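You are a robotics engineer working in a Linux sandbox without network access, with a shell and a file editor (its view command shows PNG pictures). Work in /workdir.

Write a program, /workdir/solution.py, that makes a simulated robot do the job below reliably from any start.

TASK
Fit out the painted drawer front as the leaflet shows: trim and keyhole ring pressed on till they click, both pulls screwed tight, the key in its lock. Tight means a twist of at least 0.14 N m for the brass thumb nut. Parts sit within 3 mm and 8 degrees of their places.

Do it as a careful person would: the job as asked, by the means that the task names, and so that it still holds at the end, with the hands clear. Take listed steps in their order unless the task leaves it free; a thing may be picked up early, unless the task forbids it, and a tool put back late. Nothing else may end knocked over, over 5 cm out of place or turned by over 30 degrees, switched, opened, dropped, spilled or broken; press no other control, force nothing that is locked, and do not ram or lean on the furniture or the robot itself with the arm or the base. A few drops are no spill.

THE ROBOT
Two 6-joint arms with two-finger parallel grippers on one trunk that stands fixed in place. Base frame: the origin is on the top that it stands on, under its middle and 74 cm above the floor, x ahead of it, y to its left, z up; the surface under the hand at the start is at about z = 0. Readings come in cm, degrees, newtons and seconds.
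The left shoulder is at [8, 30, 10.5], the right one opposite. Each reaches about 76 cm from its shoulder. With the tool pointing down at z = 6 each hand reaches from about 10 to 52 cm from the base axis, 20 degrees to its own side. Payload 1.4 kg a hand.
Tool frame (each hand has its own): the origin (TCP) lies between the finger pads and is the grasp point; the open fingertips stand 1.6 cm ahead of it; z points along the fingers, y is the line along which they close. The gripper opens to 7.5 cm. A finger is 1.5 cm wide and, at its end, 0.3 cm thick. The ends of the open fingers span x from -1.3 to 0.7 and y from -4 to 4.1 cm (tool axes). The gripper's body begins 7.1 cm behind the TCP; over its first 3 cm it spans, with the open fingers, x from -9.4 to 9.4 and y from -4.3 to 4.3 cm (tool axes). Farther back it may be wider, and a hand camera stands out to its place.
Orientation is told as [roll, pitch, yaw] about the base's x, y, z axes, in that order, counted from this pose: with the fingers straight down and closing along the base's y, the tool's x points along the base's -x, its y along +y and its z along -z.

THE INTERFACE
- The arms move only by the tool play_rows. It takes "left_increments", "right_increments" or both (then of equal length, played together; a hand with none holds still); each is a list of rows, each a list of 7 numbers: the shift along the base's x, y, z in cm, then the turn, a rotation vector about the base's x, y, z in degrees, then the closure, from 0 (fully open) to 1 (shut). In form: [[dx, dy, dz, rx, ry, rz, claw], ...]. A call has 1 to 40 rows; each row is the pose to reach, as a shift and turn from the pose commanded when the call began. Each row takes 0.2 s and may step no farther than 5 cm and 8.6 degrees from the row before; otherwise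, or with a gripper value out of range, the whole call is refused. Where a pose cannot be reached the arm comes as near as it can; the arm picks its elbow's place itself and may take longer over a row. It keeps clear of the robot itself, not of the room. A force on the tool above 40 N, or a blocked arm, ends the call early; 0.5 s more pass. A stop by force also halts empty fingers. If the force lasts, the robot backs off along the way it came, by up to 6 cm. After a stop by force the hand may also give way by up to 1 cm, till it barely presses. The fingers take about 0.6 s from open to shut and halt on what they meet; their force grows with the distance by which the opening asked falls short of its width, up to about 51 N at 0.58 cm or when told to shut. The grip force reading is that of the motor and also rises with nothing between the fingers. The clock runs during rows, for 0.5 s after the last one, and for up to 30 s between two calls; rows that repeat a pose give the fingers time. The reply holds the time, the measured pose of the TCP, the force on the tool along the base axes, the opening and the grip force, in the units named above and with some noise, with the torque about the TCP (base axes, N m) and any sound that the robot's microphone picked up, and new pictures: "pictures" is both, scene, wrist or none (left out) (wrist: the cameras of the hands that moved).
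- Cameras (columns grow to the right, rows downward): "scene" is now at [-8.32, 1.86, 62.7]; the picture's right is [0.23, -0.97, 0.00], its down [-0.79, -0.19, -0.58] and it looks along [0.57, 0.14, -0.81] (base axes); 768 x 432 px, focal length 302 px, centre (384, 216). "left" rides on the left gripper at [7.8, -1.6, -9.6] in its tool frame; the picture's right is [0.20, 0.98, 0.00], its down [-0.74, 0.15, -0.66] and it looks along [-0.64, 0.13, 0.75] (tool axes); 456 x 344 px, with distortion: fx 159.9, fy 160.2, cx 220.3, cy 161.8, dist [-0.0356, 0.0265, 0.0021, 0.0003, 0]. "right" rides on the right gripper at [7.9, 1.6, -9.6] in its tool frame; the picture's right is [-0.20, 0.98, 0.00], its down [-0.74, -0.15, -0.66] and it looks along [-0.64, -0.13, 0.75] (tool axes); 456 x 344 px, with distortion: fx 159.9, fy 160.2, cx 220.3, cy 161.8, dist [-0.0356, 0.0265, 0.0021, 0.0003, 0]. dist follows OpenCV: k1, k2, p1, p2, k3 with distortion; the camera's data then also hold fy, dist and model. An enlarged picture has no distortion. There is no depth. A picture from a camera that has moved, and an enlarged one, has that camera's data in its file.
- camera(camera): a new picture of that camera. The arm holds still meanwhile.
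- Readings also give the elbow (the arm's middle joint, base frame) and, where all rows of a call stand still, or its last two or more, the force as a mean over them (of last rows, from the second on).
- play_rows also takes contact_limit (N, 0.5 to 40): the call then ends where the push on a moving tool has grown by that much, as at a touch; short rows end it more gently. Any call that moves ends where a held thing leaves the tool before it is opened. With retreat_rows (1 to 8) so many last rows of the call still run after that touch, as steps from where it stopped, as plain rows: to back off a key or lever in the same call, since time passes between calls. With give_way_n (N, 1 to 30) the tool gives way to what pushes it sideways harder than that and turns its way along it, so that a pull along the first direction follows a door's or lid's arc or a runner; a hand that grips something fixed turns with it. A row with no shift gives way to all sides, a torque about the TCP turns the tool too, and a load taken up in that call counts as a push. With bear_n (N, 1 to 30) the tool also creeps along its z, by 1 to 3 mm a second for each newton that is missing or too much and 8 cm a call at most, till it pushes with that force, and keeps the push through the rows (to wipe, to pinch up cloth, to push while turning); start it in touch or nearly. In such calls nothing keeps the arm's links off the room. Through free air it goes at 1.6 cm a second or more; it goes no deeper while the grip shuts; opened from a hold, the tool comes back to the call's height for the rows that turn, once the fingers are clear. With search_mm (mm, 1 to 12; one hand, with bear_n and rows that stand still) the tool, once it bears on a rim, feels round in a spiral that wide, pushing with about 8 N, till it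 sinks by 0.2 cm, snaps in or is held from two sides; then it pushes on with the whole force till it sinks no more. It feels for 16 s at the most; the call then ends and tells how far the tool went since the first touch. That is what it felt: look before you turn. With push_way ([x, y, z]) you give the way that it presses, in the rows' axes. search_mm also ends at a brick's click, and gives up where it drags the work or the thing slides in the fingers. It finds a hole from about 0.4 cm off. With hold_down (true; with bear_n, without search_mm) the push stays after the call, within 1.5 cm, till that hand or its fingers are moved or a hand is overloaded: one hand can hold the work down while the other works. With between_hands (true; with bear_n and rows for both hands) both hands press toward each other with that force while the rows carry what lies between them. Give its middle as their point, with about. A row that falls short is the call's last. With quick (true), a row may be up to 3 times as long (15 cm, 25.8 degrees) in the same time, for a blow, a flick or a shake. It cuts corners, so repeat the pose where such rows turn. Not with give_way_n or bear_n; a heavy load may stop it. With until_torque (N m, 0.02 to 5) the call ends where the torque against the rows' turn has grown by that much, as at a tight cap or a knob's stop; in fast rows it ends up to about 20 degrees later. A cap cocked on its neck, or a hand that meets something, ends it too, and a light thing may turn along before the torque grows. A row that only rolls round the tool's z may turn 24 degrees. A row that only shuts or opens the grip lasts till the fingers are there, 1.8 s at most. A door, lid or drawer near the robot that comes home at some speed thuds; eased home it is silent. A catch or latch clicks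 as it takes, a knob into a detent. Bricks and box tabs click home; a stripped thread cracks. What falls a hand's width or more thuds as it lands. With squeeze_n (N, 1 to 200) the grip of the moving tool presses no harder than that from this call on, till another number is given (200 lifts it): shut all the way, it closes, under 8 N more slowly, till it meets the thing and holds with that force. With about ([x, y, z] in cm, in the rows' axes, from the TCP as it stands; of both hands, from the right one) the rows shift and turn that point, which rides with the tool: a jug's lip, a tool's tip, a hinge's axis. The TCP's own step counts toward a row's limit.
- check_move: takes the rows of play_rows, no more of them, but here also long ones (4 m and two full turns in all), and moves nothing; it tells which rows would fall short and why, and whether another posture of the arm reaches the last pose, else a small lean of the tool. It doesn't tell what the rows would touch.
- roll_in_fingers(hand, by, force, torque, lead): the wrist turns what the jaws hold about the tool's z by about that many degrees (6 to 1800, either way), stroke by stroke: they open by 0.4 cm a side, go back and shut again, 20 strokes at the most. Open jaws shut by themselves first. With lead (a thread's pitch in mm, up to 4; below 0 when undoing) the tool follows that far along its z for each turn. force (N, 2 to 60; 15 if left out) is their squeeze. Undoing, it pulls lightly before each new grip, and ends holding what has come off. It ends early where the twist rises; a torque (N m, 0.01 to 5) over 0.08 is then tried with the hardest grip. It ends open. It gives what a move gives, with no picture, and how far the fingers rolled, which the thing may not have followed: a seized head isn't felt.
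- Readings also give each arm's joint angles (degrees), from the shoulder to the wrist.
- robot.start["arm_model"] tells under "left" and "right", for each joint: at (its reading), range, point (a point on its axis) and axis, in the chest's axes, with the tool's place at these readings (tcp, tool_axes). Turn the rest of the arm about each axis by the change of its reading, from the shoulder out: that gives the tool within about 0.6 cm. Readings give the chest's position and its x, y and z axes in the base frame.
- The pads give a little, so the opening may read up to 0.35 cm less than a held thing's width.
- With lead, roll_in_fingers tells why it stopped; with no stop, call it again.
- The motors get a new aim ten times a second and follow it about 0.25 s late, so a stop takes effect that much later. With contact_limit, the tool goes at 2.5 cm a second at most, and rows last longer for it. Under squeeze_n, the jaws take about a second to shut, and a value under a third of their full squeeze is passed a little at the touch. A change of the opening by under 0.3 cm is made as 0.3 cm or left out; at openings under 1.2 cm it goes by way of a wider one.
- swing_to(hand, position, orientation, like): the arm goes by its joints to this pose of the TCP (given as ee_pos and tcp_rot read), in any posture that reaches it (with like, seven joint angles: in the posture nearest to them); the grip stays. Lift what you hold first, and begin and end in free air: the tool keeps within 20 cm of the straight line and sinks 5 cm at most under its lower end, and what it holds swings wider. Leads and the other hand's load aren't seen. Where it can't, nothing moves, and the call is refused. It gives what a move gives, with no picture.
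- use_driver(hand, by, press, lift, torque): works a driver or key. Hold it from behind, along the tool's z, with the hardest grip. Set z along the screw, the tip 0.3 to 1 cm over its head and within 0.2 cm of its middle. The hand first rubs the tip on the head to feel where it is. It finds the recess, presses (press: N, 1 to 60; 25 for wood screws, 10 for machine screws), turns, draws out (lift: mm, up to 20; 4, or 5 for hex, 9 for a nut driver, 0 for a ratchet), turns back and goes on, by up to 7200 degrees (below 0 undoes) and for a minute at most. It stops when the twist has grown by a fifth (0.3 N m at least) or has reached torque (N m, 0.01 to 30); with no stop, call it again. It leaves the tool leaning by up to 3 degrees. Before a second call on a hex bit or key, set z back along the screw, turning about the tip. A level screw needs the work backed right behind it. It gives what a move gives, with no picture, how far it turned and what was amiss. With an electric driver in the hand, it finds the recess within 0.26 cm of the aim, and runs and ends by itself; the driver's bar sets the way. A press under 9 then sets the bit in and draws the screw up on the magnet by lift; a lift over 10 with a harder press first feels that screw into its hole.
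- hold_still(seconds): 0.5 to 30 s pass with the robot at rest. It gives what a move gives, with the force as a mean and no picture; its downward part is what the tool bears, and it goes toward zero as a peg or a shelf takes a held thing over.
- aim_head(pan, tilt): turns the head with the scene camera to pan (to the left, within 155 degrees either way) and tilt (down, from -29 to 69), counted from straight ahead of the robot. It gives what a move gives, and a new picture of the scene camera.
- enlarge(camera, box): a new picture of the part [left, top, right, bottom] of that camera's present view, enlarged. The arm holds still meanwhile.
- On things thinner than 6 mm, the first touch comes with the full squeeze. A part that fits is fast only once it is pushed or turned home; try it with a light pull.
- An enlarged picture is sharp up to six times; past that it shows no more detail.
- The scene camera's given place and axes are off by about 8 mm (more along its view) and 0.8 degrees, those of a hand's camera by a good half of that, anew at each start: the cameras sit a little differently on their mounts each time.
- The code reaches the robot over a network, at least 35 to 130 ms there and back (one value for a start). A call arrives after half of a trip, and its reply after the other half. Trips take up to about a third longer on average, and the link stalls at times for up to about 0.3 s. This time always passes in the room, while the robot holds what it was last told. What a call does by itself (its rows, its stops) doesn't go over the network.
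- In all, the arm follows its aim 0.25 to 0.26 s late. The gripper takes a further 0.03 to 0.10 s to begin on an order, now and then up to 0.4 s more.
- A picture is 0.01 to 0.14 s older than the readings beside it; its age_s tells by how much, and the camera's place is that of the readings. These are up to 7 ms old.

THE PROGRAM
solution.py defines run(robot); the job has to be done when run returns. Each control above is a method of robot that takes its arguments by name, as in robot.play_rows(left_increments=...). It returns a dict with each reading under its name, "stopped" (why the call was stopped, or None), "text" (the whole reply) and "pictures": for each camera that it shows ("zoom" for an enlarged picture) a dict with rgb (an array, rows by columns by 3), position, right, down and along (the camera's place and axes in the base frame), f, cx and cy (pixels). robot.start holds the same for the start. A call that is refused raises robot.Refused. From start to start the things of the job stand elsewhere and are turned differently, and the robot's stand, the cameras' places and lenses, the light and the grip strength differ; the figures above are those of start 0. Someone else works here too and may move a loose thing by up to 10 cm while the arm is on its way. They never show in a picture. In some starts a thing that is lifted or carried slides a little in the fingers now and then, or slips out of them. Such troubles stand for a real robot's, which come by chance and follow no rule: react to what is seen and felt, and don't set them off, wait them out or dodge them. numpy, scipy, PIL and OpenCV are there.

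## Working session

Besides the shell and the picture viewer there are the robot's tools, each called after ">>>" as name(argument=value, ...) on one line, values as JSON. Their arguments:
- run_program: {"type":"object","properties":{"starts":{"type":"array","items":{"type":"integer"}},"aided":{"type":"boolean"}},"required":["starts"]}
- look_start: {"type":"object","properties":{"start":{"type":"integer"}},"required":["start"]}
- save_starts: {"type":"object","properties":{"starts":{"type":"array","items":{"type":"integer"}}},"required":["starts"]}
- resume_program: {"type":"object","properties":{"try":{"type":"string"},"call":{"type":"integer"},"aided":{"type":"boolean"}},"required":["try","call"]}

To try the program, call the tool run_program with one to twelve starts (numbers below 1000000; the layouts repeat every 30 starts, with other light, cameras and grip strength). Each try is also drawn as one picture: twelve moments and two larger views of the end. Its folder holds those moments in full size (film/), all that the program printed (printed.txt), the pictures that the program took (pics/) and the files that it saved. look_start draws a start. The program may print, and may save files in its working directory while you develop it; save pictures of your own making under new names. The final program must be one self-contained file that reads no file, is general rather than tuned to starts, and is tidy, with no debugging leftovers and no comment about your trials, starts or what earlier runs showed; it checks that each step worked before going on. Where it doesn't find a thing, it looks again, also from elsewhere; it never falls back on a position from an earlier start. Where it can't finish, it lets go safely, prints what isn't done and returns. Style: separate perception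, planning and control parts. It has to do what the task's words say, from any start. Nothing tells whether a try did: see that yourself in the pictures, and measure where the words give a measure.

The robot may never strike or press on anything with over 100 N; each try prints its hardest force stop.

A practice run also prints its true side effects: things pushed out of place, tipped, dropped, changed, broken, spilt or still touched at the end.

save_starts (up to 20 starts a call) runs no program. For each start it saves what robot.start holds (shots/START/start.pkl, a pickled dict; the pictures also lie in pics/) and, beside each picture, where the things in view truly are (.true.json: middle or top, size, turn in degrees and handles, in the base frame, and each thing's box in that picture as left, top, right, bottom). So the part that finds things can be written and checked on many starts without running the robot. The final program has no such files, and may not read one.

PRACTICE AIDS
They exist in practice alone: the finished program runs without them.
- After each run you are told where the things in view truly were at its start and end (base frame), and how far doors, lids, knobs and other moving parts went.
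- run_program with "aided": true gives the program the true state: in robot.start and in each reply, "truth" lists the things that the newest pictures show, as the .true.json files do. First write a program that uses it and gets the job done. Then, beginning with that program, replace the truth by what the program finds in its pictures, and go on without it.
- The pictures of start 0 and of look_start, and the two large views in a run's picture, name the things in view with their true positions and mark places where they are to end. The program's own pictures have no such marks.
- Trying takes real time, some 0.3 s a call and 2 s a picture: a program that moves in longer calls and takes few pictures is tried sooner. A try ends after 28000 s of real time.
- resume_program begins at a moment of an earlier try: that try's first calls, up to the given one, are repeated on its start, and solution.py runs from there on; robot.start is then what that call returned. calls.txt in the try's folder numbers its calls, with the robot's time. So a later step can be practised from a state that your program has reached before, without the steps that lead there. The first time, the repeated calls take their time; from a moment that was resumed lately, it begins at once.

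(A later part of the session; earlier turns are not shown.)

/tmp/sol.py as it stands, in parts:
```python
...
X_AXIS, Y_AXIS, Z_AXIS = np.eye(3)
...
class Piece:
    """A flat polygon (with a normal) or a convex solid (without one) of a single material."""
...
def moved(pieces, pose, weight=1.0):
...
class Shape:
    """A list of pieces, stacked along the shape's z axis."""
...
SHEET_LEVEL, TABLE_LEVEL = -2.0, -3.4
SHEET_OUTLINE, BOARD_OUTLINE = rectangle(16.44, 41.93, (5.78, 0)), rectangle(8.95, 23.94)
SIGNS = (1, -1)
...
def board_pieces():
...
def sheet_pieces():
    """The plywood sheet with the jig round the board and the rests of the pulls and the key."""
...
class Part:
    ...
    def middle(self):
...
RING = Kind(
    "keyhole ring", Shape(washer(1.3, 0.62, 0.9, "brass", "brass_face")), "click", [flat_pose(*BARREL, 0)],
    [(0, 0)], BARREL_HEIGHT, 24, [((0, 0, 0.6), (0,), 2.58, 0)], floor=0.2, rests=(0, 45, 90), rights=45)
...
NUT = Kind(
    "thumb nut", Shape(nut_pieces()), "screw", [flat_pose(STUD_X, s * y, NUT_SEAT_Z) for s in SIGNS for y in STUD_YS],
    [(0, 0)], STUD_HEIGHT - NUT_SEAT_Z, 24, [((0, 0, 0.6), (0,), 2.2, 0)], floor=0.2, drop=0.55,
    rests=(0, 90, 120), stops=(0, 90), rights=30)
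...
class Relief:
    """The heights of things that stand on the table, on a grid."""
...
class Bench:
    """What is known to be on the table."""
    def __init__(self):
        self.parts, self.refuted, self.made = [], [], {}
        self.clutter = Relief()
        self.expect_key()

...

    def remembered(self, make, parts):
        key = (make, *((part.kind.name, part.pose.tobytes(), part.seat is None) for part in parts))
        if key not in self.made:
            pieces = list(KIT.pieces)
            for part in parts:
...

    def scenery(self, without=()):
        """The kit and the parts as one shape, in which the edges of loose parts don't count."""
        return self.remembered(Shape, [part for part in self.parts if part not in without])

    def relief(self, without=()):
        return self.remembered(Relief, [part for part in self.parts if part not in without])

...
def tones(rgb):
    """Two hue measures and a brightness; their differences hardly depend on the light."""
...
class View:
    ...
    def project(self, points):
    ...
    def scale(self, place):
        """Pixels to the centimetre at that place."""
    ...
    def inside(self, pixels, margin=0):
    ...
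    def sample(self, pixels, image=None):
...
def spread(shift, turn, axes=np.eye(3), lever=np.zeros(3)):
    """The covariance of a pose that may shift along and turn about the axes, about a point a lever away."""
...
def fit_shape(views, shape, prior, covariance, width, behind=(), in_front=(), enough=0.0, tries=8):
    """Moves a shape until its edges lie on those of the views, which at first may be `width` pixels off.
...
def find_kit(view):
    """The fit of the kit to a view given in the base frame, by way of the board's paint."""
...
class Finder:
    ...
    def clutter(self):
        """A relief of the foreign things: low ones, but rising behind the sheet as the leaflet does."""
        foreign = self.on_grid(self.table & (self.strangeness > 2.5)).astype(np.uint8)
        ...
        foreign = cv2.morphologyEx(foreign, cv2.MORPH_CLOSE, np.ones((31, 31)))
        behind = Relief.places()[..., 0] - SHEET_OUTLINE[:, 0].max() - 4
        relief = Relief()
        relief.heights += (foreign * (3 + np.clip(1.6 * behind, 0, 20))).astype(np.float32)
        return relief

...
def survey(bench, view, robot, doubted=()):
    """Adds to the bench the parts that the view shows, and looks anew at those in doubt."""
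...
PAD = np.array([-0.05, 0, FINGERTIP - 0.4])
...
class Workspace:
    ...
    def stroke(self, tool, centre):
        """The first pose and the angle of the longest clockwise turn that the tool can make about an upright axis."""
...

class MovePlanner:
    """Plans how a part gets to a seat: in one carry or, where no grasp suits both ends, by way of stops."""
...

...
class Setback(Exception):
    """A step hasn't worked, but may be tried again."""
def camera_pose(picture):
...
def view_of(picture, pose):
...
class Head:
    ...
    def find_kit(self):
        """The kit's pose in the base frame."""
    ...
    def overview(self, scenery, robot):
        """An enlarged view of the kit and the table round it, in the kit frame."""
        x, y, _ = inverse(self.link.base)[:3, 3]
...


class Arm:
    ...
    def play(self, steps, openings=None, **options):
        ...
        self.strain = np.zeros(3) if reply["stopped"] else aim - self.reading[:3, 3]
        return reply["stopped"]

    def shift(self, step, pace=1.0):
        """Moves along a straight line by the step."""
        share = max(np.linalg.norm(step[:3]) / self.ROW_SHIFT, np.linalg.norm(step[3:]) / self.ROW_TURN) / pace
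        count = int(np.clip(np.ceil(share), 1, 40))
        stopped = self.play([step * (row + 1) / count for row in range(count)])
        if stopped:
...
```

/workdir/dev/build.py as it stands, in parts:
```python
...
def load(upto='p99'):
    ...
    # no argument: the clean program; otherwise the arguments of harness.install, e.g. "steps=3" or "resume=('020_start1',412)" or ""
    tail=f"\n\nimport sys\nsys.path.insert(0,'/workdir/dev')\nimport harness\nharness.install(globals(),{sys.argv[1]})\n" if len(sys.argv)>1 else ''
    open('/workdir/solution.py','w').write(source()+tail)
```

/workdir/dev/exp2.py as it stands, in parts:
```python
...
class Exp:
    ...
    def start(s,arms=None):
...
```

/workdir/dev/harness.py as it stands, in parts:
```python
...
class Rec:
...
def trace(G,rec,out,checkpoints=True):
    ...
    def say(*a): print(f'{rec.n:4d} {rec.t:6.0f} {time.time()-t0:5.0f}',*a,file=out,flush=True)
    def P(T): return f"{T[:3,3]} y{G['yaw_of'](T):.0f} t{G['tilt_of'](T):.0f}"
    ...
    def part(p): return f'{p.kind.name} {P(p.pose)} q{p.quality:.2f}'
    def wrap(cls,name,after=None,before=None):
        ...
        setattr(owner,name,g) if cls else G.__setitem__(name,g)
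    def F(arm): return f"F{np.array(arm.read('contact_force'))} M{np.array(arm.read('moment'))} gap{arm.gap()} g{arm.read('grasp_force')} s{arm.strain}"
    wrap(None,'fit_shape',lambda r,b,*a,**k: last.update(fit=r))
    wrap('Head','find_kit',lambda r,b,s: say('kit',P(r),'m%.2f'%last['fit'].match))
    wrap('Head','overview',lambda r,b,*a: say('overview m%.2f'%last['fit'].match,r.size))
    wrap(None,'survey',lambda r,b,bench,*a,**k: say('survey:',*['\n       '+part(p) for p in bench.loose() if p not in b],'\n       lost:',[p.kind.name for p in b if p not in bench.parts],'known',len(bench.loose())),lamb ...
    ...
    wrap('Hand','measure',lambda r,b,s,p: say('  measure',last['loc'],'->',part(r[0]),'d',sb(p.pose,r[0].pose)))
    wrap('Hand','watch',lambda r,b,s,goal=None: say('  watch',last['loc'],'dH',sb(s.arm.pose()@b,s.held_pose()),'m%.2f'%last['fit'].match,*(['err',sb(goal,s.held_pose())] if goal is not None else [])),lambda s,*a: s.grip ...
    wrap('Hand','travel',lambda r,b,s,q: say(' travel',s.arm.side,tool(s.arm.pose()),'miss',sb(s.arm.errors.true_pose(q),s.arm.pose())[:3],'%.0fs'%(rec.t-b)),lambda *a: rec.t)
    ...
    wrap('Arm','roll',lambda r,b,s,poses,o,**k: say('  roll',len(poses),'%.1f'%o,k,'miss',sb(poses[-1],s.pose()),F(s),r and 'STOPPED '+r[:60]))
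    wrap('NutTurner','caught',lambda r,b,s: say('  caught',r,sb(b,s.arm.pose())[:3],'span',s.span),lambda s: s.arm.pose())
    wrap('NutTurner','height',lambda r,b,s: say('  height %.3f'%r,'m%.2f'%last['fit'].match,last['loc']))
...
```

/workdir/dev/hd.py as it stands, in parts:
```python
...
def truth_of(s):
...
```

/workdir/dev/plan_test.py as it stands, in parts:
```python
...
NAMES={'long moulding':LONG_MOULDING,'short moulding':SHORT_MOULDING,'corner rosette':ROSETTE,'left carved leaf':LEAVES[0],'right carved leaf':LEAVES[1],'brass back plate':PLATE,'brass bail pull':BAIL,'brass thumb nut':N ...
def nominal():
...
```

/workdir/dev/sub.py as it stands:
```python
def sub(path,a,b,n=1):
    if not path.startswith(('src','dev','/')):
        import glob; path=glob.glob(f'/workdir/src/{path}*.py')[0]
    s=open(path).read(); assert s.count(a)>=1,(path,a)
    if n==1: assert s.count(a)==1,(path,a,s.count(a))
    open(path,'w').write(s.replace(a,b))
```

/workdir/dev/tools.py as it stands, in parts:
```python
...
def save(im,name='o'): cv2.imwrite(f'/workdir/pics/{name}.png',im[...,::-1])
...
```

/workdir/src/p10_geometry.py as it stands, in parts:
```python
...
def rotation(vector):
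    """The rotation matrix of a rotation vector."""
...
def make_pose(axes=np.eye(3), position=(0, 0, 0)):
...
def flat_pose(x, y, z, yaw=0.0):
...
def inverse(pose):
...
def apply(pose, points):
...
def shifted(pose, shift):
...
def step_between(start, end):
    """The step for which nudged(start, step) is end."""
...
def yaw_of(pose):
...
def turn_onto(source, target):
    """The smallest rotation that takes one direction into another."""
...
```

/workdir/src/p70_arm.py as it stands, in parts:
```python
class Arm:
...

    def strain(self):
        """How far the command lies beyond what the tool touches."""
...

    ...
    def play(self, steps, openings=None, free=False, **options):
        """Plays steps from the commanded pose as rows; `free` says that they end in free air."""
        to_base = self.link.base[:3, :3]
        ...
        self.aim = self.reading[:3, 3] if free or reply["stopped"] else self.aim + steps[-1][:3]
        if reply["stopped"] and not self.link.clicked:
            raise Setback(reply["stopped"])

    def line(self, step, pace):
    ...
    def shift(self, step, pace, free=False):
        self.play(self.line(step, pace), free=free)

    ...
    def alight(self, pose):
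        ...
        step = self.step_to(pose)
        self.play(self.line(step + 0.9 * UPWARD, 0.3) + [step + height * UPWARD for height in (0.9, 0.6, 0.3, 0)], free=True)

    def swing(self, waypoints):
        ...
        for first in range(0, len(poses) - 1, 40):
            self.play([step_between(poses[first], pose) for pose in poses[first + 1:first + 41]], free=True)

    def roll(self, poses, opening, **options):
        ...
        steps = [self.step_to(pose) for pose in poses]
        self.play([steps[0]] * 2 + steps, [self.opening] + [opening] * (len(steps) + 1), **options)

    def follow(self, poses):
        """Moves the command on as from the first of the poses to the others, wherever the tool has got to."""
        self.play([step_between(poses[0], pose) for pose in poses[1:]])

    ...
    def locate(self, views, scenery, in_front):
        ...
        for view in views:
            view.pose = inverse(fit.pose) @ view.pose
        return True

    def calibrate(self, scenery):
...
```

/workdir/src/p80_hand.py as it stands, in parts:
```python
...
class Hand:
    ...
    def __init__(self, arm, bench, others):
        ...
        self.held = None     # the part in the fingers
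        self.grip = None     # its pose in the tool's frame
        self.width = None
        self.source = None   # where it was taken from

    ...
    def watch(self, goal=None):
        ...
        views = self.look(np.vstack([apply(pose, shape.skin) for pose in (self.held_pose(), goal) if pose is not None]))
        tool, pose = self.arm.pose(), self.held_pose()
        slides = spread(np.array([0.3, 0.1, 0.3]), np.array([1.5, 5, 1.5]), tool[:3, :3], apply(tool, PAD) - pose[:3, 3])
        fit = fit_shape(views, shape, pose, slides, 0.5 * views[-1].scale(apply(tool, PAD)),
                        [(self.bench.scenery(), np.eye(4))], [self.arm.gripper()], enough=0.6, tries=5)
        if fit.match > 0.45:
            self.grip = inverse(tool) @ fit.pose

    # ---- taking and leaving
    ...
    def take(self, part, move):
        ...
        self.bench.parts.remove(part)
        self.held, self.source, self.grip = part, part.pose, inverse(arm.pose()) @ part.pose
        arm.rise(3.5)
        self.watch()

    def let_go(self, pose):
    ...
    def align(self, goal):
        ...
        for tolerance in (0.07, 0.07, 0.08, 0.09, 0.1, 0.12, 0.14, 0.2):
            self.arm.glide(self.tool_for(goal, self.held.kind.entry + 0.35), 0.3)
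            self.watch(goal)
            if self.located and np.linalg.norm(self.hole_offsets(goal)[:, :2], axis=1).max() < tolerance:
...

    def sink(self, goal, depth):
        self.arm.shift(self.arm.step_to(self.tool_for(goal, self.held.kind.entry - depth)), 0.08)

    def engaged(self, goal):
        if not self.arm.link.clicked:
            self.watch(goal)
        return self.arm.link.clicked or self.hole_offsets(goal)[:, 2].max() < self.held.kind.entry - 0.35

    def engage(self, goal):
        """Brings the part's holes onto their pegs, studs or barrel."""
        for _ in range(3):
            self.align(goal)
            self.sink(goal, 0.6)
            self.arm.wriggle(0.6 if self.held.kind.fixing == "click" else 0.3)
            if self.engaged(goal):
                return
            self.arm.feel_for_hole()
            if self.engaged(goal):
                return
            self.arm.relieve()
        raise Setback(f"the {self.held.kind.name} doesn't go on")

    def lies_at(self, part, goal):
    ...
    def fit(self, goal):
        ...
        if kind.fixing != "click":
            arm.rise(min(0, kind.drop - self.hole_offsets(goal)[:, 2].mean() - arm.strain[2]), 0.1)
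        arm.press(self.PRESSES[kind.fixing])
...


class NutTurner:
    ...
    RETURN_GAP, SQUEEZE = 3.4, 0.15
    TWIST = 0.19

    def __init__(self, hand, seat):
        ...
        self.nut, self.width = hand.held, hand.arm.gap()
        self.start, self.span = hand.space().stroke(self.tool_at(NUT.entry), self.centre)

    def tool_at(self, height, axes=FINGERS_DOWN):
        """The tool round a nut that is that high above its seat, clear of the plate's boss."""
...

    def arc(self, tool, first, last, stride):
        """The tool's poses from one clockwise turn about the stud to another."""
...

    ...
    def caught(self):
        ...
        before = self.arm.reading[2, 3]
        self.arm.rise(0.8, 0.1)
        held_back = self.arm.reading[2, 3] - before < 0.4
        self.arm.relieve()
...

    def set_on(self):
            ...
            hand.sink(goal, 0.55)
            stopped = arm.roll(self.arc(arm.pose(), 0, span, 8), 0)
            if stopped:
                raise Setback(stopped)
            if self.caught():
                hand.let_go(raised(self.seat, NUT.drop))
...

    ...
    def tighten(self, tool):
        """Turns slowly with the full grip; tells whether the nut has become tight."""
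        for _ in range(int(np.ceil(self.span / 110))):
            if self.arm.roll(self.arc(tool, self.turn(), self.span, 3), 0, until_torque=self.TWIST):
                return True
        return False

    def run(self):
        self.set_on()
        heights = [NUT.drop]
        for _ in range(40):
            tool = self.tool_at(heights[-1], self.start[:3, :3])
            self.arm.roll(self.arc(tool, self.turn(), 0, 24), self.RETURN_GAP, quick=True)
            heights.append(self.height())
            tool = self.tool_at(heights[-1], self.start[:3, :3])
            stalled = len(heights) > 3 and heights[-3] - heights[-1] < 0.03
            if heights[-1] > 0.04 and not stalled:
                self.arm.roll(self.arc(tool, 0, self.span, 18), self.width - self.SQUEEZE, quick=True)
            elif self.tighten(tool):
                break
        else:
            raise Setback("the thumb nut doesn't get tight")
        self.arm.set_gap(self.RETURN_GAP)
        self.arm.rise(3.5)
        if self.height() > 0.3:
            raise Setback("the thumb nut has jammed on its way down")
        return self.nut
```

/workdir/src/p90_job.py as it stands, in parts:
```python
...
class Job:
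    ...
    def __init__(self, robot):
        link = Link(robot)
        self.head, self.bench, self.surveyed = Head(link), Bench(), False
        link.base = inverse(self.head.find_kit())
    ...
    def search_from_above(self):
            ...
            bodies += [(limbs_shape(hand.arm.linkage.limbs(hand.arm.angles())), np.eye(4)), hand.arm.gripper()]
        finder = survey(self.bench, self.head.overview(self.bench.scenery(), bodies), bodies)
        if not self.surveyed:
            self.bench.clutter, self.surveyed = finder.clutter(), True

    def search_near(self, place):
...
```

```bash
cd /workdir; cat > dev/t.py <<'EOF'
import sys; sys.path.insert(0,'/workdir/dev')
from sub import sub
sub('p70','''        """Plays steps from the commanded pose as rows; `free` says that they end in free air."""''',
'''        """Plays steps from the commanded pose as rows, which may end free of any touch; tells why they were stopped."""''')
sub('p70','''        if reply["stopped"] and not self.link.clicked:
            raise Setback(reply["stopped"])
''','''        return reply["stopped"]

    def move(self, steps, openings=None, **options):
        stopped = self.play(steps, openings, **options)
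        if stopped:
            raise Setback(stopped)
''')
sub('p70','self.play(self.line(step, pace), free=free)','self.move(self.line(step, pace), free=free)')
sub('p70','self.play(self.line(step + 0.9','self.move(self.line(step + 0.9')
sub('p70','self.play([step_between(poses[first], pose)','self.move([step_between(poses[first], pose)')
sub('p70','self.play([steps[0]] * 2 + steps','self.move([steps[0]] * 2 + steps')
sub('p70','self.play([step_between(poses[0], pose)','self.move([step_between(poses[0], pose)')

# ---- 4 grip tracking
sub('p80','''        self.grip = None     # its pose in the tool's frame
''','''        self.grip = None     # its pose in the tool's frame
        self.first_grip = None    # the same, when it was taken or had last slid
''')
sub('p80','''        tool, pose = self.arm.pose(), self.held_pose()
        slides = spread(np.array([0.3, 0.1, 0.3]), np.array([1.5, 5, 1.5]), tool[:3, :3], apply(tool, PAD) - pose[:3, 3])
        fit = fit_shape(views, shape, pose, slides, 0.5 * views[-1].scale(apply(tool, PAD)),
                        [(self.bench.scenery(), np.eye(4))], [self.arm.gripper()], enough=0.6, tries=5)
        if fit.match > 0.45:
            self.grip = inverse(tool) @ fit.pose
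''','''        steady = self.fit_grip(views, self.first_grip, 0.3, 1)
        slid = self.fit_grip(views, self.grip, 1, 5) if steady.match < 0.8 else steady
        if slid.match > max(steady.match + 0.12, 0.5):
            self.grip = self.first_grip = inverse(self.arm.pose()) @ slid.pose
        elif steady.match > 0.45:
            self.grip = inverse(self.arm.pose()) @ steady.pose

    def fit_grip(self, views, grip, looseness, tries):
        tool = self.arm.pose()
        slides = spread(np.array([0.3, 0.1, 0.3]), np.array([1.5, 5, 1.5]), tool[:3, :3], tool[:3, :3] @ (PAD - grip[:3, 3]))
        width = (0.15 + 0.35 * looseness) * views[-1].scale(apply(tool, PAD))
        return fit_shape(views, self.held.kind.shape, tool @ grip, looseness ** 2 * slides, width,
                         [(self.bench.scenery(), np.eye(4))], [self.arm.gripper()], enough=0.75, tries=tries)
''')
sub('p80','''        self.held, self.source, self.grip = part, part.pose, inverse(arm.pose()) @ part.pose
        arm.rise(3.5)
        self.watch()
''','''        self.held, self.source = part, part.pose
        self.grip = self.first_grip = pinched(part, inverse(arm.pose()) @ part.pose, grasp)
        arm.rise(3.5)
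        self.watch()
''')
sub('p60','''class MovePlanner:''','''def pinched(part, grip, grasp):
    """The part's pose in the tool's frame, once the closing fingers have centred it and squared it up."""
    squared = make_pose(turn_onto(grip[:3, :3] @ grasp[:3, 1], Y_AXIS), PAD) @ shifted(grip, -PAD)
    return shifted(squared, -Y_AXIS * (squared @ grasp)[1, 3])


class MovePlanner:''')
sub('p60','def pinched(part, grip, grasp)','def pinched(grip, grasp)')
sub('p80','pinched(part, inverse(arm.pose())','pinched(inverse(arm.pose())')

sub('p80','''            self.arm.glide(self.tool_for(goal, self.held.kind.entry + 0.35), 0.3)
''','''            self.arm.alight(self.tool_for(goal, self.held.kind.entry + 0.35))
''')
sub('p80','''        self.arm.shift(self.arm.step_to(self.tool_for(goal, self.held.kind.entry - depth)), 0.08)

    def engaged(self, goal):
        if not self.arm.link.clicked:
            self.watch(goal)
        return self.arm.link.clicked or self.hole_offsets(goal)[:, 2].max() < self.held.kind.entry - 0.35

    def engage(self, goal):
        """Brings the part's holes onto their pegs, studs or barrel."""
        for _ in range(3):
            self.align(goal)
            self.sink(goal, 0.6)
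            self.arm.wriggle(0.6 if self.held.kind.fixing == "click" else 0.3)
            if self.engaged(goal):
                return
            self.arm.feel_for_hole()
            if self.engaged(goal):
                return
            self.arm.relieve()
        raise Setback(f"the {self.held.kind.name} doesn't go on")
''','''        """Lowers the part straight down, to that depth below where it first meets its pegs, studs or barrel."""
        self.arm.rise(self.held.kind.entry - depth - self.hole_offsets(goal)[:, 2].mean(), 0.08, free=False)

    def engaged(self, goal):
        if not self.arm.link.clicked:
            self.watch(goal)
        entry = self.held.kind.entry
        return self.arm.link.clicked or self.hole_offsets(goal)[:, 2].max() < entry - min(0.6, entry / 2)

    def heed_touch(self, goal):
        """A part that bears on a rim but seems to be above it is farther from the camera than it was thought to be."""
        excess = self.hole_offsets(goal)[:, 2].min() - self.held.kind.entry
        if excess > 0.12:
            ray = apply(self.held_pose(), (0, 0, 0)) - (self.arm.pose() @ self.arm.mount)[:3, 3]
            self.grip = self.first_grip = inverse(self.arm.pose()) @ shifted(self.held_pose(), -excess * ray / ray[2])

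    def engage(self, goal):
        """Brings the part's holes onto their pegs, studs or barrel."""
        for _ in range(4):
            self.align(goal)
            self.sink(goal, 0.6)
            self.arm.wriggle(0.6)
            if self.engaged(goal):
                return
            self.arm.feel_for_hole()
            if self.engaged(goal):
                return
            self.heed_touch(goal)
            self.arm.relieve()
        raise Setback(f"the {self.held.kind.name} doesn't go on")
''')
sub('p80','''- arm.strain[2]), 0.1)''','''- arm.strain()[2]), 0.1, free=False)''')
sub('p80','''        self.arm.rise(0.8, 0.1)
''','''        self.arm.rise(0.8, 0.1, free=False)
''')
# ---- 3 nut
sub('p80','''            stopped = arm.roll(self.arc(arm.pose(), 0, span, 8), 0)
            if stopped:
                raise Setback(stopped)
            if self.caught():''','''            arm.follow(self.arc(arm.pose(), 0, span, 8))
            self.idle = np.clip(arm.twist(), 0.02, 0.13)
            if self.caught():''')
sub('p80','''        self.start, self.span = hand.space().stroke(self.tool_at(NUT.entry), self.centre)
''','''        self.start, self.span = hand.space().stroke(self.tool_at(NUT.entry), self.centre)
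        self.idle = None    # what the joints' friction reads as while the nut runs freely
''')
sub('p70','''    def strain(self):''','''    def twist(self):
        """The torque with which the tool is kept from turning clockwise."""
        return self.read("moment")[2]

    def strain(self):''')
sub('p80','''        """Turns slowly with the full grip; tells whether the nut has become tight."""
        for _ in range(int(np.ceil(self.span / 110))):
            if self.arm.roll(self.arc(tool, self.turn(), self.span, 3), 0, until_torque=self.TWIST):
                return True
        return False

    def run(self):
        self.set_on()
        heights = [NUT.drop]
        for _ in range(40):
            tool = self.tool_at(heights[-1], self.start[:3, :3])
            self.arm.roll(self.arc(tool, self.turn(), 0, 24), self.RETURN_GAP, quick=True)
            heights.append(self.height())
            tool = self.tool_at(heights[-1], self.start[:3, :3])
            stalled = len(heights) > 3 and heights[-3] - heights[-1] < 0.03
            if heights[-1] > 0.04 and not stalled:
                self.arm.roll(self.arc(tool, 0, self.span, 18), self.width - self.SQUEEZE, quick=True)
            elif self.tighten(tool):
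                break
        else:
            raise Setback("the thumb nut doesn't get tight")
        self.arm.set_gap(self.RETURN_GAP)
        self.arm.rise(3.5)
        if self.height() > 0.3:
            raise Setback("the thumb nut has jammed on its way down")
        return self.nut
''','''        """Makes a stroke with the full grip, a little at a time; tells whether the nut has become tight."""
        self.arm.roll([tool], self.RETURN_GAP, free=True)
        self.arm.set_gap(0)
        turn, twists = 0, [0]
        while turn < self.span and sum(twist > self.FIRM for twist in twists) < 8:
            stride = min(10 if twists[-1] > self.FIRM else 24, self.span - turn)
            self.arm.follow(self.arc(tool, turn, turn + stride, 8))
            turn += stride
            twists.append(self.arm.twist() - self.idle)
            if min(twists[-2:]) > self.TIGHT or twists[-1] > self.TIGHT + 0.08:
                return True
        return False

    def go_back(self):
        """Opens the fingers, brings them to the start of the stroke and tells how high the nut stands."""
        self.arm.set_gap(self.RETURN_GAP)
        self.arm.roll(self.arc(self.tool_round_nut(), self.turn(), 0, 24), self.RETURN_GAP, quick=True, free=True)
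        return self.height()

    def run(self):
        self.set_on()
        heights = [self.go_back()]
        while np.mean(heights[-2:]) > 0.14 and (len(heights) < 4 or heights[-4] - heights[-1] > 0.05):
            self.arm.roll(self.arc(self.tool_round_nut(), 0, self.span, 18), self.width - self.SQUEEZE, quick=True)
            heights.append(self.go_back())
        for _ in range(16):
            if self.tighten(self.tool_round_nut()):
                break
            self.go_back()
        else:
            print("A thumb nut slips in the fingers before it is tight.")
        self.arm.set_gap(self.RETURN_GAP)
        self.arm.rise(3.5)
        if self.height() > 0.3:
            raise Setback("the thumb nut has jammed on its way down")
        return self.nut
''')
sub('p80','''    TWIST = 0.19
''','''    FIRM, TIGHT = 0.08, 0.19
''')
sub('p80','''    def arc(self, tool, first, last, stride):''','''    def tool_round_nut(self):
        return self.tool_at(self.nut.pose[2, 3] - self.centre[2], self.start[:3, :3])

    def arc(self, tool, first, last, stride):''')
sub('dev/harness.py','''s{arm.strain}"''','''s{arm.strain()}"''')
sub('dev/harness.py','''    wrap('NutTurner','caught',''','''    wrap('Arm','follow',lambda r,b,s,poses: say('  follow %.0f'%sb(poses[0],poses[-1])[5],sb(b,s.pose()),F(s)),lambda s,*a: s.pose())
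    wrap('NutTurner','tighten',lambda r,b,s,t: say('  tighten',r,'idle %.2f'%s.idle))
    wrap('Hand','fit_grip',lambda r,b,s,v,g,l,t: last.update({f'grip{t}':r.match}))
    wrap('Hand','heed_touch',lambda r,b,s,g: say('  heed',sb(b,s.held_pose())),lambda s,g: s.held_pose())
    wrap('NutTurner','caught',''')
sub('dev/harness.py',"""'m%.2f'%last['fit'].match,*(['err'""","""'m%.2f/%.2f'%(last['grip1'],last.pop('grip5',0)),*(['err'""")
EOF
python3 dev/t.py; python3 dev/build.py; python3 -c "import solution"
```

```text
(no output)
```

```bash
cd /workdir; cat dev/hd.py | head -30; sed -n 1,12p dev/tools.py; cat > dev/t.py <<'EOF'
import sys; sys.path.insert(0,'/workdir/dev')
from sub import sub
sub('p25','''KIT = Shape(sheet_pieces() + board_pieces())
''','''def leaflet_points(shares, widths):
    """Points of the leaning leaflet, from its foot (share 0) up to its head (share 1)."""
    return np.multiply.outer(shares, 29.7 * rotation(30 * Y_AXIS)[:, 2]) + np.multiply.outer(widths, 21 * Y_AXIS)


def leaflet_pieces():
    return [Piece(leaflet_points(share + np.array([-1, -1, 1, 1]) / 50, [-1, 1, 1, -1]), "sheet") for share in np.linspace(0, 1, 51)]


KIT = Shape(sheet_pieces() + board_pieces())
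''')
sub('p35','''def smooth_field(''','''def find_leaflet(view):
    """The pose of the leaflet that stands behind the sheet, by the brightness of its margin."""
    along, ends = np.linspace(0.05, 0.95, 10), np.ones(10)
    shares, widths = np.r_[along, along, ends, 0 * ends], np.r_[ends, -ends, 2 * along - 1, 2 * along - 1]
    outward = leaflet_points(np.repeat([0, 0, 1, -1], 10) / 60, np.repeat([1, -1, 0, 0], 10) / 42)
    places = np.array(list(itertools.product(np.arange(22, 36, 0.5), np.arange(-25, 25, 0.5), [TABLE_LEVEL])))
    guesses = []
    for yaw in range(-10, 11, 2):
        inner, outer = (view.project(places[:, None] + apply(flat_pose(0, 0, 0, yaw), leaflet_points(shares, widths) + side * outward))
                        for side in SIGNS[::-1])
        steps = np.clip(tones(view.sample(inner))[..., 2] - tones(view.sample(outer))[..., 2], -0.1, 0.1)
        scores = (steps * view.inside(outer)).sum(axis=1)
        guesses.append((scores.max(), flat_pose(*places[scores.argmax()], yaw)))
    return max(guesses, key=lambda guess: guess[0])[1]


def smooth_field(''')
EOF
python3 dev/t.py; python3 dev/build.py
cat > dev/t.py <<'EOF'
import sys; sys.path.insert(0,'/workdir/dev')
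from hd import *
import harness
ims=[]
for s in range(20):
    st=pickle.load(open(f'/workdir/shots/{s}/start.pkl','rb')); p=st['pictures']['scene']
    v=view_of(p,camera_pose(p)); f=find_kit(v); v.pose=inverse(f.pose)@v.pose
    t=time.time(); L=find_leaflet(v); print(s,'m%.2f'%f.match,L[:2,3],round(yaw_of(L)),'%.2f'%(time.time()-t),end=' | ')
    im=v.rgb.copy(); px=v.project(apply(L,leaflet_points(np.array([0,0,1,1]),[-1,1,1,-1])))
    cv2.polylines(im,[px.round().astype(np.int32)],True,(255,0,255),1); c=px.mean(0).astype(int); x0=np.clip(c[0]-140,0,768-280); ims.append(im[0:230,x0:x0+280])
save(np.vstack([np.hstack(ims[i:i+5]) for i in range(0,20,5)]))
EOF
python3 dev/t.py
```

```text
"""offline head data of run 16"""
from tools import *
import json

def truth_of(s):
    th={}
    for f in glob.glob(f'/workdir/shots/{s}/pics/*.true.json'):
        j=json.load(open(f)); j=j['things'] if isinstance(j,dict) else j
        for t in j: th[(t['name'],tuple(t['centre']))]=t
    th=list(th.values()); k=np.mean([t['centre'] for t in th if 'plate' in t['name']],0)+[7.2,0,0]; k[2]=3.4
    return k,th
def mosaic16(s):
    L=load(16,s); p=[o for n,k,o in L if n=='aim_head'][1]['pictures']['scene']
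    Z=[o['pictures']['zoom'] for n,k,o in L if k.get('camera')=='scene']
    f=3*p['f']; c=3*np.array([p['cx'],p['cy']]); im=cv2.resize(p['rgb'],None,fx=3,fy=3,interpolation=cv2.INTER_CUBIC); lo=[];hi=[]
    for z in sorted(Z,key=lambda z:z['f']):
        k=f/z['f']; o=c-k*np.array([z['cx'],z['cy']]); M=np.array([[k,0,o[0]+.5*k-.5],[0,k,o[1]+.5*k-.5]])
        w=cv2.warpAffine(z['rgb'],M,im.shape[1::-1],flags=cv2.INTER_CUBIC,borderMode=cv2.BORDER_REPLICATE); m=cv2.warpAffine(np.ones(z['rgb'].shape[:2],'u1'),M,im.shape[1::-1],flags=cv2.INTER_NEAREST)>0
        im[m]=w[m]; lo.append(o); hi.append(o+k*np.array([768,432]))
    lo=np.maximum(np.min(lo,0),0).astype(int); hi=np.max(hi,0).astype(int)
    o=[o for n,k,o in L if n=='aim_head'][1]
    return View(im[lo[1]:hi[1],lo[0]:hi[0]].copy(),f,c-lo,cam_pose(p)),L,o
import sys,pickle,glob,time
sys.path.insert(0,'/workdir/dev')
import build; S=build.load()
from sol import *
from mont import mont
from stitch import stitch
np.set_printoptions(precision=3,suppress=True,linewidth=170)
def rundir(run,start='*'): return glob.glob(f'/workdir/runs/{int(run):03d}_start{start}')[0]
def load(run,start='*'): return pickle.load(open(rundir(run,start)+'/log.pkl','rb'))
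def cam_pose(p): return make_pose(Rotation.from_matrix(np.array([p['right'],p['down'],p['along']]).T).as_matrix(),p['position'])
def mkview(p,pose=None):
    rgb=p['rgb']; c=(p['cx'],p['cy'])
0 m0.86 [25.5  0. ] 0 0.13 | 1 m0.89 [25.5 -2.5] 4 0.12 | 2 m0.85 [26.  1.] 4 0.12 | 3 m0.88 [25.  0.] 0 0.12 | 4 m0.87 [26.  9.] 0 0.12 | 5 m0.87 [26.  8.] 2 0.12 | 6 m0.88 [25.  -1.5] 2 0.11 | 7 m0.86 [25.5 -1.5] 2 0.11 | 8 m0.86 [25.5 -5. ] 4 0.11 | 9 m0.86 [25.5 -1.5] 2 0.12 | 10 m0.90 [25.  -0.5] 2 0.12 | 11 m0.86 [26. -3.] 0 0.11 | 12 m0.88 [24.5  1.5] 0 0.11 | 13 m0.85 [25.  2.] 2 0.11 | 14 m0.87 [25.  -0.5] 2 0.11 | 15 m0.86 [25.   1.5] 0 0.11 | 16 m0.88 [22.  0.] 2 0.11 | 17 m0.86 [24.5  0. ] 0 0.11 | 18 m0.86 [25.  0.] 0 0.11 | 19 m0.89 [26. -9.] 2 0.11 | 
```

View /workdir/pics/o.png

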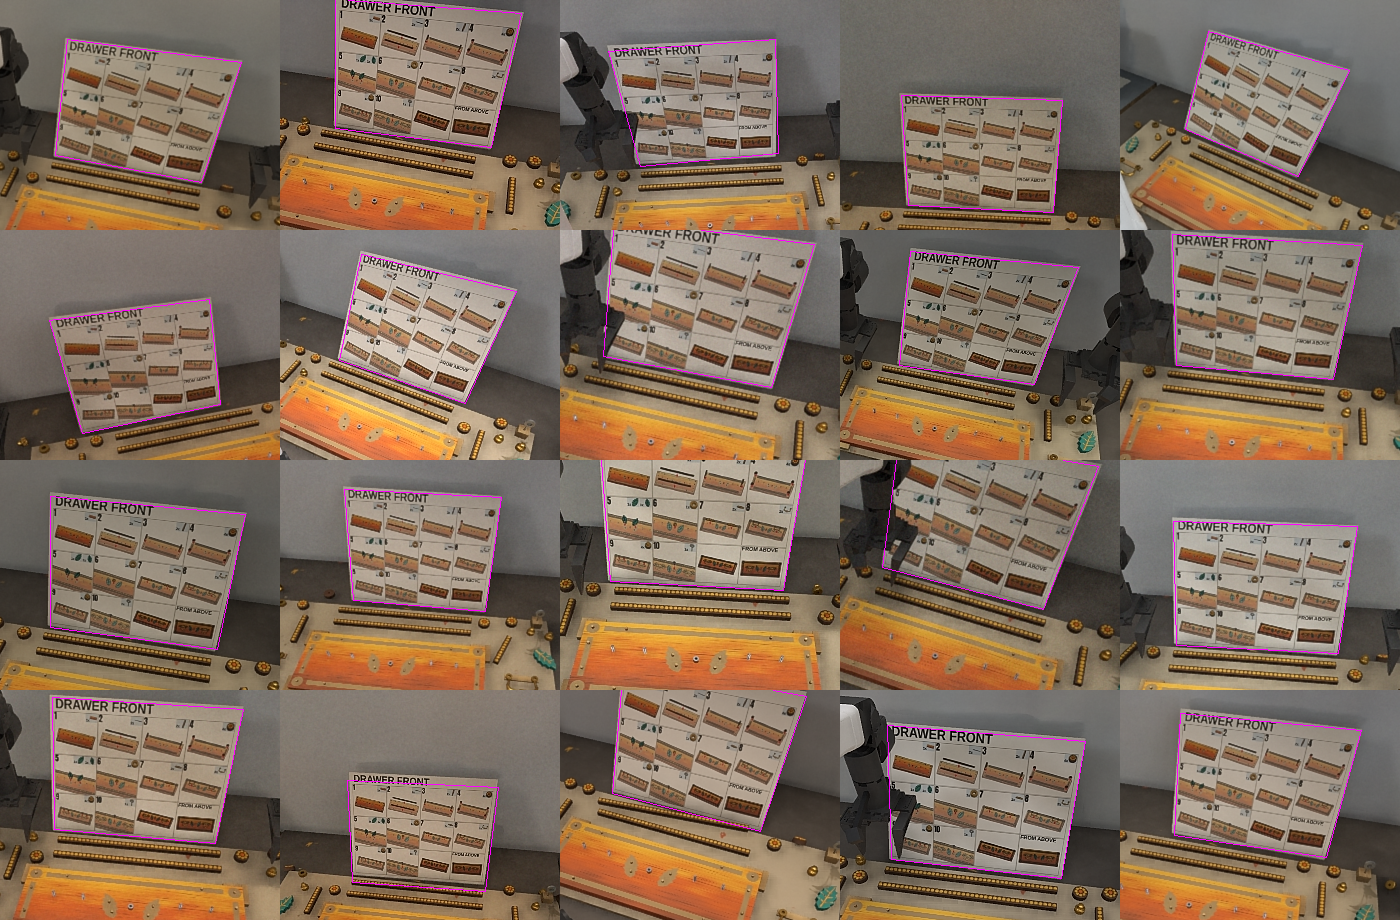

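```bash
cd /workdir; cat > dev/t.py <<'EOF'
import sys; sys.path.insert(0,'/workdir/dev')
from hd import *
import sol
V=[]
for s in range(20):
    st=pickle.load(open(f'/workdir/shots/{s}/start.pkl','rb')); p=st['pictures']['scene']
    v=view_of(p,camera_pose(p)); f=find_kit(v); v.pose=inverse(flat_pose(*f.pose[:3,3],yaw_of(f.pose)))@inverse(np.eye(4))@v.pose if 0 else inverse(f.pose)@v.pose; V.append(v)
def search(view,lean,H,W,lift=0):
    def pts(shares,widths): return np.multiply.outer(shares, H * rotation(lean * Y_AXIS)[:, 2]) + np.multiply.outer(widths, W * Y_AXIS)
    along, ends = np.linspace(0.05, 0.95, 10), np.ones(10)
    shares, widths = np.r_[along, along, ends, 0 * ends], np.r_[ends, -ends, 2 * along - 1, 2 * along - 1]
    outward = pts(np.repeat([0, 0, 1, -1], 10) / 60, np.repeat([1, -1, 0, 0], 10) / 42)
    places = np.array(list(itertools.product(np.arange(23, 32, 0.4), np.arange(-12, 12, 0.4), [TABLE_LEVEL+lift])))
    g=[]
    for yaw in range(-6,9,1):
        inner, outer = (view.project(places[:, None] + apply(flat_pose(0, 0, 0, yaw), pts(shares, widths) + side * outward)) for side in SIGNS[::-1])
        sc=(np.clip(tones(view.sample(inner))[..., 2] - tones(view.sample(outer))[..., 2], -0.1, 0.1)*view.inside(outer)).sum(1)
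        g.append((sc.max(),*places[sc.argmax()][:2],yaw))
    return max(g)
for lean,H,W in [(30,29.7,21),(25,29.7,21),(20,29.7,21),(15,29.7,21),(30,31,21),(25,31,21.5),(30,31,21.5),(35,31,21.5),(25,29.7,20.5)]:
    R=np.array([search(v,lean,H,W) for v in V]); print(lean,H,W,'%.2f'%R[:,0].mean(),R[:,1].round(1))
EOF
python3 dev/t.py
```

```text
30 29.7 21 3.09 [25.4 25.8 26.2 25.4 25.8 26.6 25.4 25.4 26.2 25.8 25.  25.8 24.6 24.6 25.  25.  25.4 24.6 25.  26.2]
25 29.7 21 3.27 [25.4 25.8 26.6 25.4 25.8 26.2 25.8 25.4 25.8 25.8 25.8 26.2 24.6 25.4 25.8 26.2 27.  25.  26.6 26.2]
20 29.7 21 2.97 [26.6 25.8 27.8 26.6 25.8 27.8 25.4 25.4 27.4 27.  26.6 27.  25.  25.4 26.6 26.2 27.  25.  26.6 27. ]
15 29.7 21 2.55 [27.  27.4 28.2 27.  27.8 28.2 27.  26.2 27.4 27.4 27.  27.8 25.  25.4 27.  27.  27.4 25.  24.6 27.8]
30 31 21 3.54 [24.6 25.  25.  24.6 25.  25.  24.6 24.6 24.6 24.6 24.2 25.  24.6 24.6 24.6 24.2 24.6 24.6 24.2 25. ]
25 31 21.5 2.64 [24.6 25.4 25.  24.6 24.6 25.  24.6 25.4 24.6 25.4 24.2 25.  25.  25.4 24.6 26.2 24.6 25.  24.2 25. ]
30 31 21.5 3.47 [24.6 25.  25.  24.6 25.  25.  24.6 24.6 24.6 24.6 24.2 25.  24.6 25.  24.6 24.2 24.6 24.6 24.2 25.4]
35 31 21.5 3.67 [24.6 25.  25.8 24.6 25.4 25.4 25.  25.  25.  24.6 24.6 25.4 24.6 24.6 24.6 24.6 25.  25.4 24.6 25.4]
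25 29.7 20.5 2.76 [24.6 25.4 26.2 25.  25.  26.2 25.  25.  23.8 25.4 25.  25.4 24.6 25.4 24.6 24.6 24.6 24.6 26.6 25.4]
```

```bash
cd /workdir; sed -i 's/^for lean,H,W in .*/for lean,H,W in [(35,31,21),(33,31,21.2),(35,32,21.5),(33,31.5,21.4),(40,32,21.5),(40,33,22),(37,31.7,21.7),(40,31,22)]:/' dev/t.py; python3 dev/t.py; grep -n "HEARD\|travel\|plan" runs/019_start11/trace.txt | sed -n 1,14p | cut -c1-220
```

```text
35 31 21 3.10 [24.6 24.6 25.8 24.6 24.6 25.  24.6 25.4 24.6 24.6 24.2 25.  25.  25.  24.6 24.6 25.  23.  24.2 25. ]
33 31 21.2 3.65 [24.6 25.  25.  24.6 25.  25.  24.6 24.6 24.6 24.6 24.6 25.  24.6 24.6 24.6 24.6 24.6 25.  24.6 25.4]
35 32 21.5 2.68 [24.6 25.4 25.8 24.6 24.6 25.  25.  25.  25.4 25.  24.6 25.  25.  25.  24.6 24.6 24.6 25.  24.2 25. ]
33 31.5 21.4 2.93 [24.6 24.6 25.  24.6 24.6 25.  24.6 24.6 24.6 24.6 24.2 25.  24.6 24.6 24.6 24.6 24.6 24.6 24.6 25. ]
40 32 21.5 2.84 [24.6 25.  25.  24.2 24.6 25.  24.6 25.  24.6 24.6 24.2 25.  24.6 25.4 24.2 23.  24.6 24.6 24.2 25. ]
40 33 22 2.45 [24.6 25.8 26.2 25.  25.4 25.  25.4 24.6 25.4 25.4 25.  25.8 25.  25.4 24.6 24.6 25.4 25.4 25.  25.8]
37 31.7 21.7 3.17 [24.6 25.  25.  24.6 24.6 25.  24.6 25.  24.6 24.6 24.2 25.  24.6 25.4 24.6 24.6 24.6 25.4 24.2 25. ]
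40 31 22 3.47 [25.  25.8 26.2 25.  25.8 26.2 25.4 25.  25.8 25.4 25.  26.2 25.  25.4 25.  24.6 25.4 25.4 25.  26.2]
3:   1      3     3  travel left [-4.02 32.46 17.64] y45 l25 miss [-0.25  0.12  0.06] 3s
4:   2      6     5  travel right [ -4.31 -66.43  17.57] y-45 l25 miss [-0.04  0.07 -0.  ] 3s
24:   7      7    23 plan rosette [26.91 25.79 -1.97] y61 t179 q0.96 left cost 49.9 take [26.92 25.19 -1.76] y-89 l38 -> STOP [ -3.64 -12.63   1.79] y-30 t90 [ -3.9  -12.66   2.37] y-49 l54 3.0s
25:   8     18    30  travel left [ 1.63 13.84  8.93] y-0 l10 miss [ 0.18 -0.16  0.07] 11s
28:  11     22    36  travel left [26.36 25.62  7.25] y-83 l40 miss [-0.56  0.42  3.84] 5s
30:  13     22    40 plan rosette [26.79 25.8  -1.83] y61 t179 q0.88 left cost 43.3 take [26.8  25.2  -1.61] y-89 l37 -> STOP [ -3.64 -12.63   1.79] y-30 t90 [ -3.9  -12.66   2.37] y-49 l54 2.7s
32:  17     29    48    HEARD None stopped in row 4 (left hand): the arm was blocked (hand on something outside); the commanded pose is now the measured one
37:  19     31    53 plan rosette [26.76 25.79 -1.8 ] y61 t176 q0.88 left cost 52.6 take [26.76 25.19 -1.59] y-86 l38 -> STOP [ -3.64 -12.63   1.79] y-30 t90 [ -3.9  -12.66   2.37] y-49 l54 2.8s
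38:  20     35    57  travel left [25.6  26.08  6.35] y-86 l41 miss [-1.18  0.93  2.96] 4s
40:  22     35    62 plan rosette [26.8  25.81 -1.81] y59 t179 q0.96 left cost 43.4 take [26.78 25.21 -1.59] y-90 l37 -> STOP [ -3.64 -12.63   1.79] y-30 t90 [ -3.9  -12.66   2.37] y-49 l54 2.9s
42:  26     43    70    HEARD None stopped in row 6 (left hand): the force on the tool passed its limit at 44 N (the readings are from after the stop); the commanded pose is now the mea
47:  28     45    76 plan rosette [26.78 25.78 -1.8 ] y59 t179 q0.96 left cost 43.6 take [26.76 25.18 -1.58] y-91 l37 -> STOP [ -3.64 -12.63   1.79] y-30 t90 [ -3.9  -12.66   2.37] y-49 l54 3.1s
48:  29     49    80  travel left [26.12 25.87  6.42] y-90 l38 miss [-0.65  0.73  3.01] 4s
50:  31     49    84 plan rosette [26.77 25.8  -1.77] y59 t179 q0.97 left cost 44.5 take [26.76 25.2  -1.56] y-90 l37 -> STOP [ -3.64 -12.63   1.79] y-30 t90 [ -3.9  -12.66   2.37] y-49 l54 2.8s
```

```bash
cd /workdir; cat > dev/t.py <<'EOF'
import sys; sys.path.insert(0,'/workdir/dev')
from sub import sub
sub('p25','29.7 * rotation(30 * Y_AXIS)[:, 2]) + np.multiply.outer(widths, 21 * Y_AXIS)','31 * rotation(33 * Y_AXIS)[:, 2]) + np.multiply.outer(widths, 21.2 * Y_AXIS)')
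sub('p35','np.arange(22, 36, 0.5)','np.arange(23.5, 36, 0.4)')
sub('p35','''        """A relief of the foreign things: low ones, but rising behind the sheet as the leaflet does."""''','''        """A relief of the foreign things on the table, whose height is guessed."""''')
sub('p35','''        behind = Relief.places()[..., 0] - SHEET_OUTLINE[:, 0].max() - 4
        relief = Relief()
        relief.heights += (foreign * (3 + np.clip(1.6 * behind, 0, 20))).astype(np.float32)
''','''        relief = Relief()
        relief.heights += 4 * foreign
''')
sub('p28','''        self.clutter = Relief()
''','''        self.leaflet, self.clutter = [], Relief()
''')
sub('p28','''    def remembered(self, make, parts):
        key = (make, *(''','''    def remembered(self, make, fixed, parts):
        key = (make, len(fixed), *(''')
sub('p28','pieces = list(KIT.pieces)','pieces = list(fixed)')
sub('p28','self.remembered(Shape, [','self.remembered(Shape, KIT.pieces, [')
sub('p28','self.remembered(Relief, [','self.remembered(Relief, KIT.pieces + self.leaflet, [')
sub('p65','''        """An enlarged view of the kit and the table round it, in the kit frame."""''','''        """A wide view and an enlarged one of the kit and the table round it, in the kit frame."""''')
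sub('p65','''            view.pose = inverse(fit.pose) @ view.pose
        return view
''','''            lens.pose = view.pose = inverse(fit.pose) @ view.pose
        return lens, view
''')
sub('p90','''        finder = survey(self.bench, self.head.overview(self.bench.scenery(), bodies), bodies)
        if not self.surveyed:
            self.bench.clutter, self.surveyed = finder.clutter(), True
''','''        wide, enlarged = self.head.overview(self.bench.scenery(), bodies)
        finder = survey(self.bench, enlarged, bodies)
        if not self.bench.leaflet:
            self.bench.leaflet, self.bench.clutter = moved(leaflet_pieces(), find_leaflet(wide)), finder.clutter()
''')
sub('p90','self.head, self.bench, self.surveyed = Head(link), Bench(), False','self.head, self.bench = Head(link), Bench()')
sub('dev/harness.py',"last['fit'].match,r.size))","last['fit'].match,r[1].size))\n    wrap(None,'find_leaflet',lambda r,b,v: say('leaflet',P(r)))")
EOF
python3 dev/t.py; python3 dev/build.py
cat > dev/t.py <<'EOF'
import sys; sys.path.insert(0,'/workdir/dev')
from hd import *
for s in range(20):
    k,th=truth_of(s); out=[]
    for t in th:
        c=np.array(t['centre'])-k; tl=t.get('tilt',t.get('tilt_deg'))
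        if s==0 and not out: print(t)
        out.append((t['name'],c,t))
    print(s,k[:2],len(th))
EOF
python3 dev/t.py | head -4
```

```text
{'name': 'brass back plate', 'centre': [22.0, 36.5, 2.9], 'size': [12.0, 3.8, 1.4], 'yaw': -90.0, 'tilt': 0, 'foot_top_z': [2.2, 3.7]}
0 [29.2  2. ] 16
1 [29.2 17. ] 16
2 [24.2  7. ] 16
```

```bash
cd /workdir; cat > dev/t.py <<'EOF'
import sys; sys.path.insert(0,'/workdir/dev')
from plan_test import *
N=nominal()
for s in range(20):
    k,th=truth_of(s); out=[]
    for t in th:
        c=np.array(t['centre'])-k; kind=NAMES.get(t['name'],RING)
        d=min(np.linalg.norm(p.middle()[:2]-c[:2]) for p in N if p.kind is kind)
        if t['tilt']>3 or d>2.0: out.append(f"{kind.name.split()[0][:5]}{kind.name.split()[-1][:3]}({c[0]:.1f},{c[1]:.1f},{c[2]:.1f})y{t['yaw']:.0f}t{t['tilt']}")
    print(s,k[:2],len(th),' '.join(out))
EOF
python3 dev/t.py
```

```text
0 [29.2  2. ] 16 rosetros(13.7,23.6,-1.3)y111t0 thumbnut(-1.3,44.6,-2.3)y173t90 shortmou(-14.6,-22.5,-2.7)y-170t0 rosetros(14.8,-26.0,-1.3)y53t0
1 [29.2 17. ] 16 thumbnut(23.6,26.6,-2.2)y-164t0 thumbnut(20.5,45.6,-2.4)y36t120 rosetros(21.1,-28.1,-1.3)y-79t0
2 [24.2  7. ] 16 thumbnut(14.6,44.6,-2.3)y3t90 thumbnut(13.6,25.5,-0.8)y-104t0 rosetros(21.8,-26.4,-1.3)y-6t0
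3 [29.2 12. ] 16 rosetros(12.3,24.3,-1.3)y171t0 thumbnut(8.8,32.6,-0.8)y-82t0 thumbnut(15.1,43.2,-2.2)y-101t0 rightlea(8.9,-36.6,-1.4)y75t0 rosetros(21.4,-25.6,-1.3)y-74t0
4 [29.2 22. ] 16 thumbnut(17.6,45.0,-2.5)y-121t120
5 [ 29.2 -18. ] 16 thumbnut(24.9,44.6,-2.3)y-164t90 thumbnut(0.6,43.4,-2.2)y51t0 shortmou(-13.8,-36.7,-2.0)y146t12
6 [29.2 22. ] 16 thumbnut(19.9,43.2,-2.2)y153t0 thumbnut(11.9,24.7,-0.8)y164t0 rosetros(14.6,-24.4,-1.3)y-42t0
7 [29.2 12. ] 16 rosetros(15.9,24.2,-1.3)y95t0 thumbnut(24.7,26.8,-2.3)y-93t90
8 [29.2  2. ] 16 thumbnut(21.0,43.3,-2.2)y27t0
9 [24.2  7. ] 16 rosetros(14.8,34.1,-1.3)y91t0 thumbnut(20.1,43.2,-2.2)y-65t0
10 [24.2 12. ] 16 thumbnut(22.3,43.4,-2.3)y169t90 shortmou(8.7,-28.3,-1.3)y103t0
11 [29.2 17. ] 16 rosetros(26.9,25.8,-2.7)y139t180 thumbnut(27.6,43.1,-2.5)y-91t120 thumbnut(15.1,43.3,-2.2)y-10t0
12 [29.2  2. ] 16 thumbnut(1.8,47.4,-2.4)y-166t120 shortmou(-12.2,-29.4,-2.7)y177t0 rosetros(14.9,-27.7,-1.3)y102t0
13 [29.2 12. ] 16 thumbnut(1.0,45.0,-2.5)y16t120 rosetros(21.1,-26.4,-1.3)y-39t0
14 [29.2  2. ] 16 shortmou(17.5,31.8,-1.3)y67t0 rosetros(-0.4,41.7,-1.3)y-113t0 thumbnut(18.6,44.7,-2.3)y1t90 shortmou(8.6,-32.0,-1.3)y-114t0 rosetros(16.6,-24.1,-1.3)y159t0 rosetros(23.4,-32.0,-1.9)y164t35
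15 [29.2  2. ] 16 rosetros(20.3,42.9,-1.8)y-109t38 rosetros(13.1,23.8,-1.3)y154t0 thumbnut(19.3,26.2,-0.8)y27t0 shortmou(-14.5,-16.6,-2.7)y177t0 rightlea(6.2,-39.0,-1.4)y-170t0
16 [29.2 12. ] 16 leftlea(7.5,36.5,-1.4)y-131t0 rosetros(15.4,24.1,-1.3)y-70t0 rosetros(23.2,42.2,-1.8)y95t39 thumbnut(-0.9,45.5,-2.5)y-134t120 rosetros(20.9,-43.0,-1.8)y56t35
17 [29.2 22. ] 16 rosetros(21.4,26.3,-1.3)y171t0 thumbnut(22.5,44.5,-2.3)y-180t90 thumbnut(11.2,33.3,-0.8)y68t0 longmou(20.3,1.9,-1.3)y96t0 shortmou(-16.7,-30.1,-2.7)y94t0
18 [24.2 12. ] 16 rosetros(16.4,25.1,-1.3)y-1t0 thumbnut(21.3,26.8,-0.8)y-142t0 thumbnut(-0.9,45.0,-2.5)y28t120
19 [29.2 17. ] 16 
```

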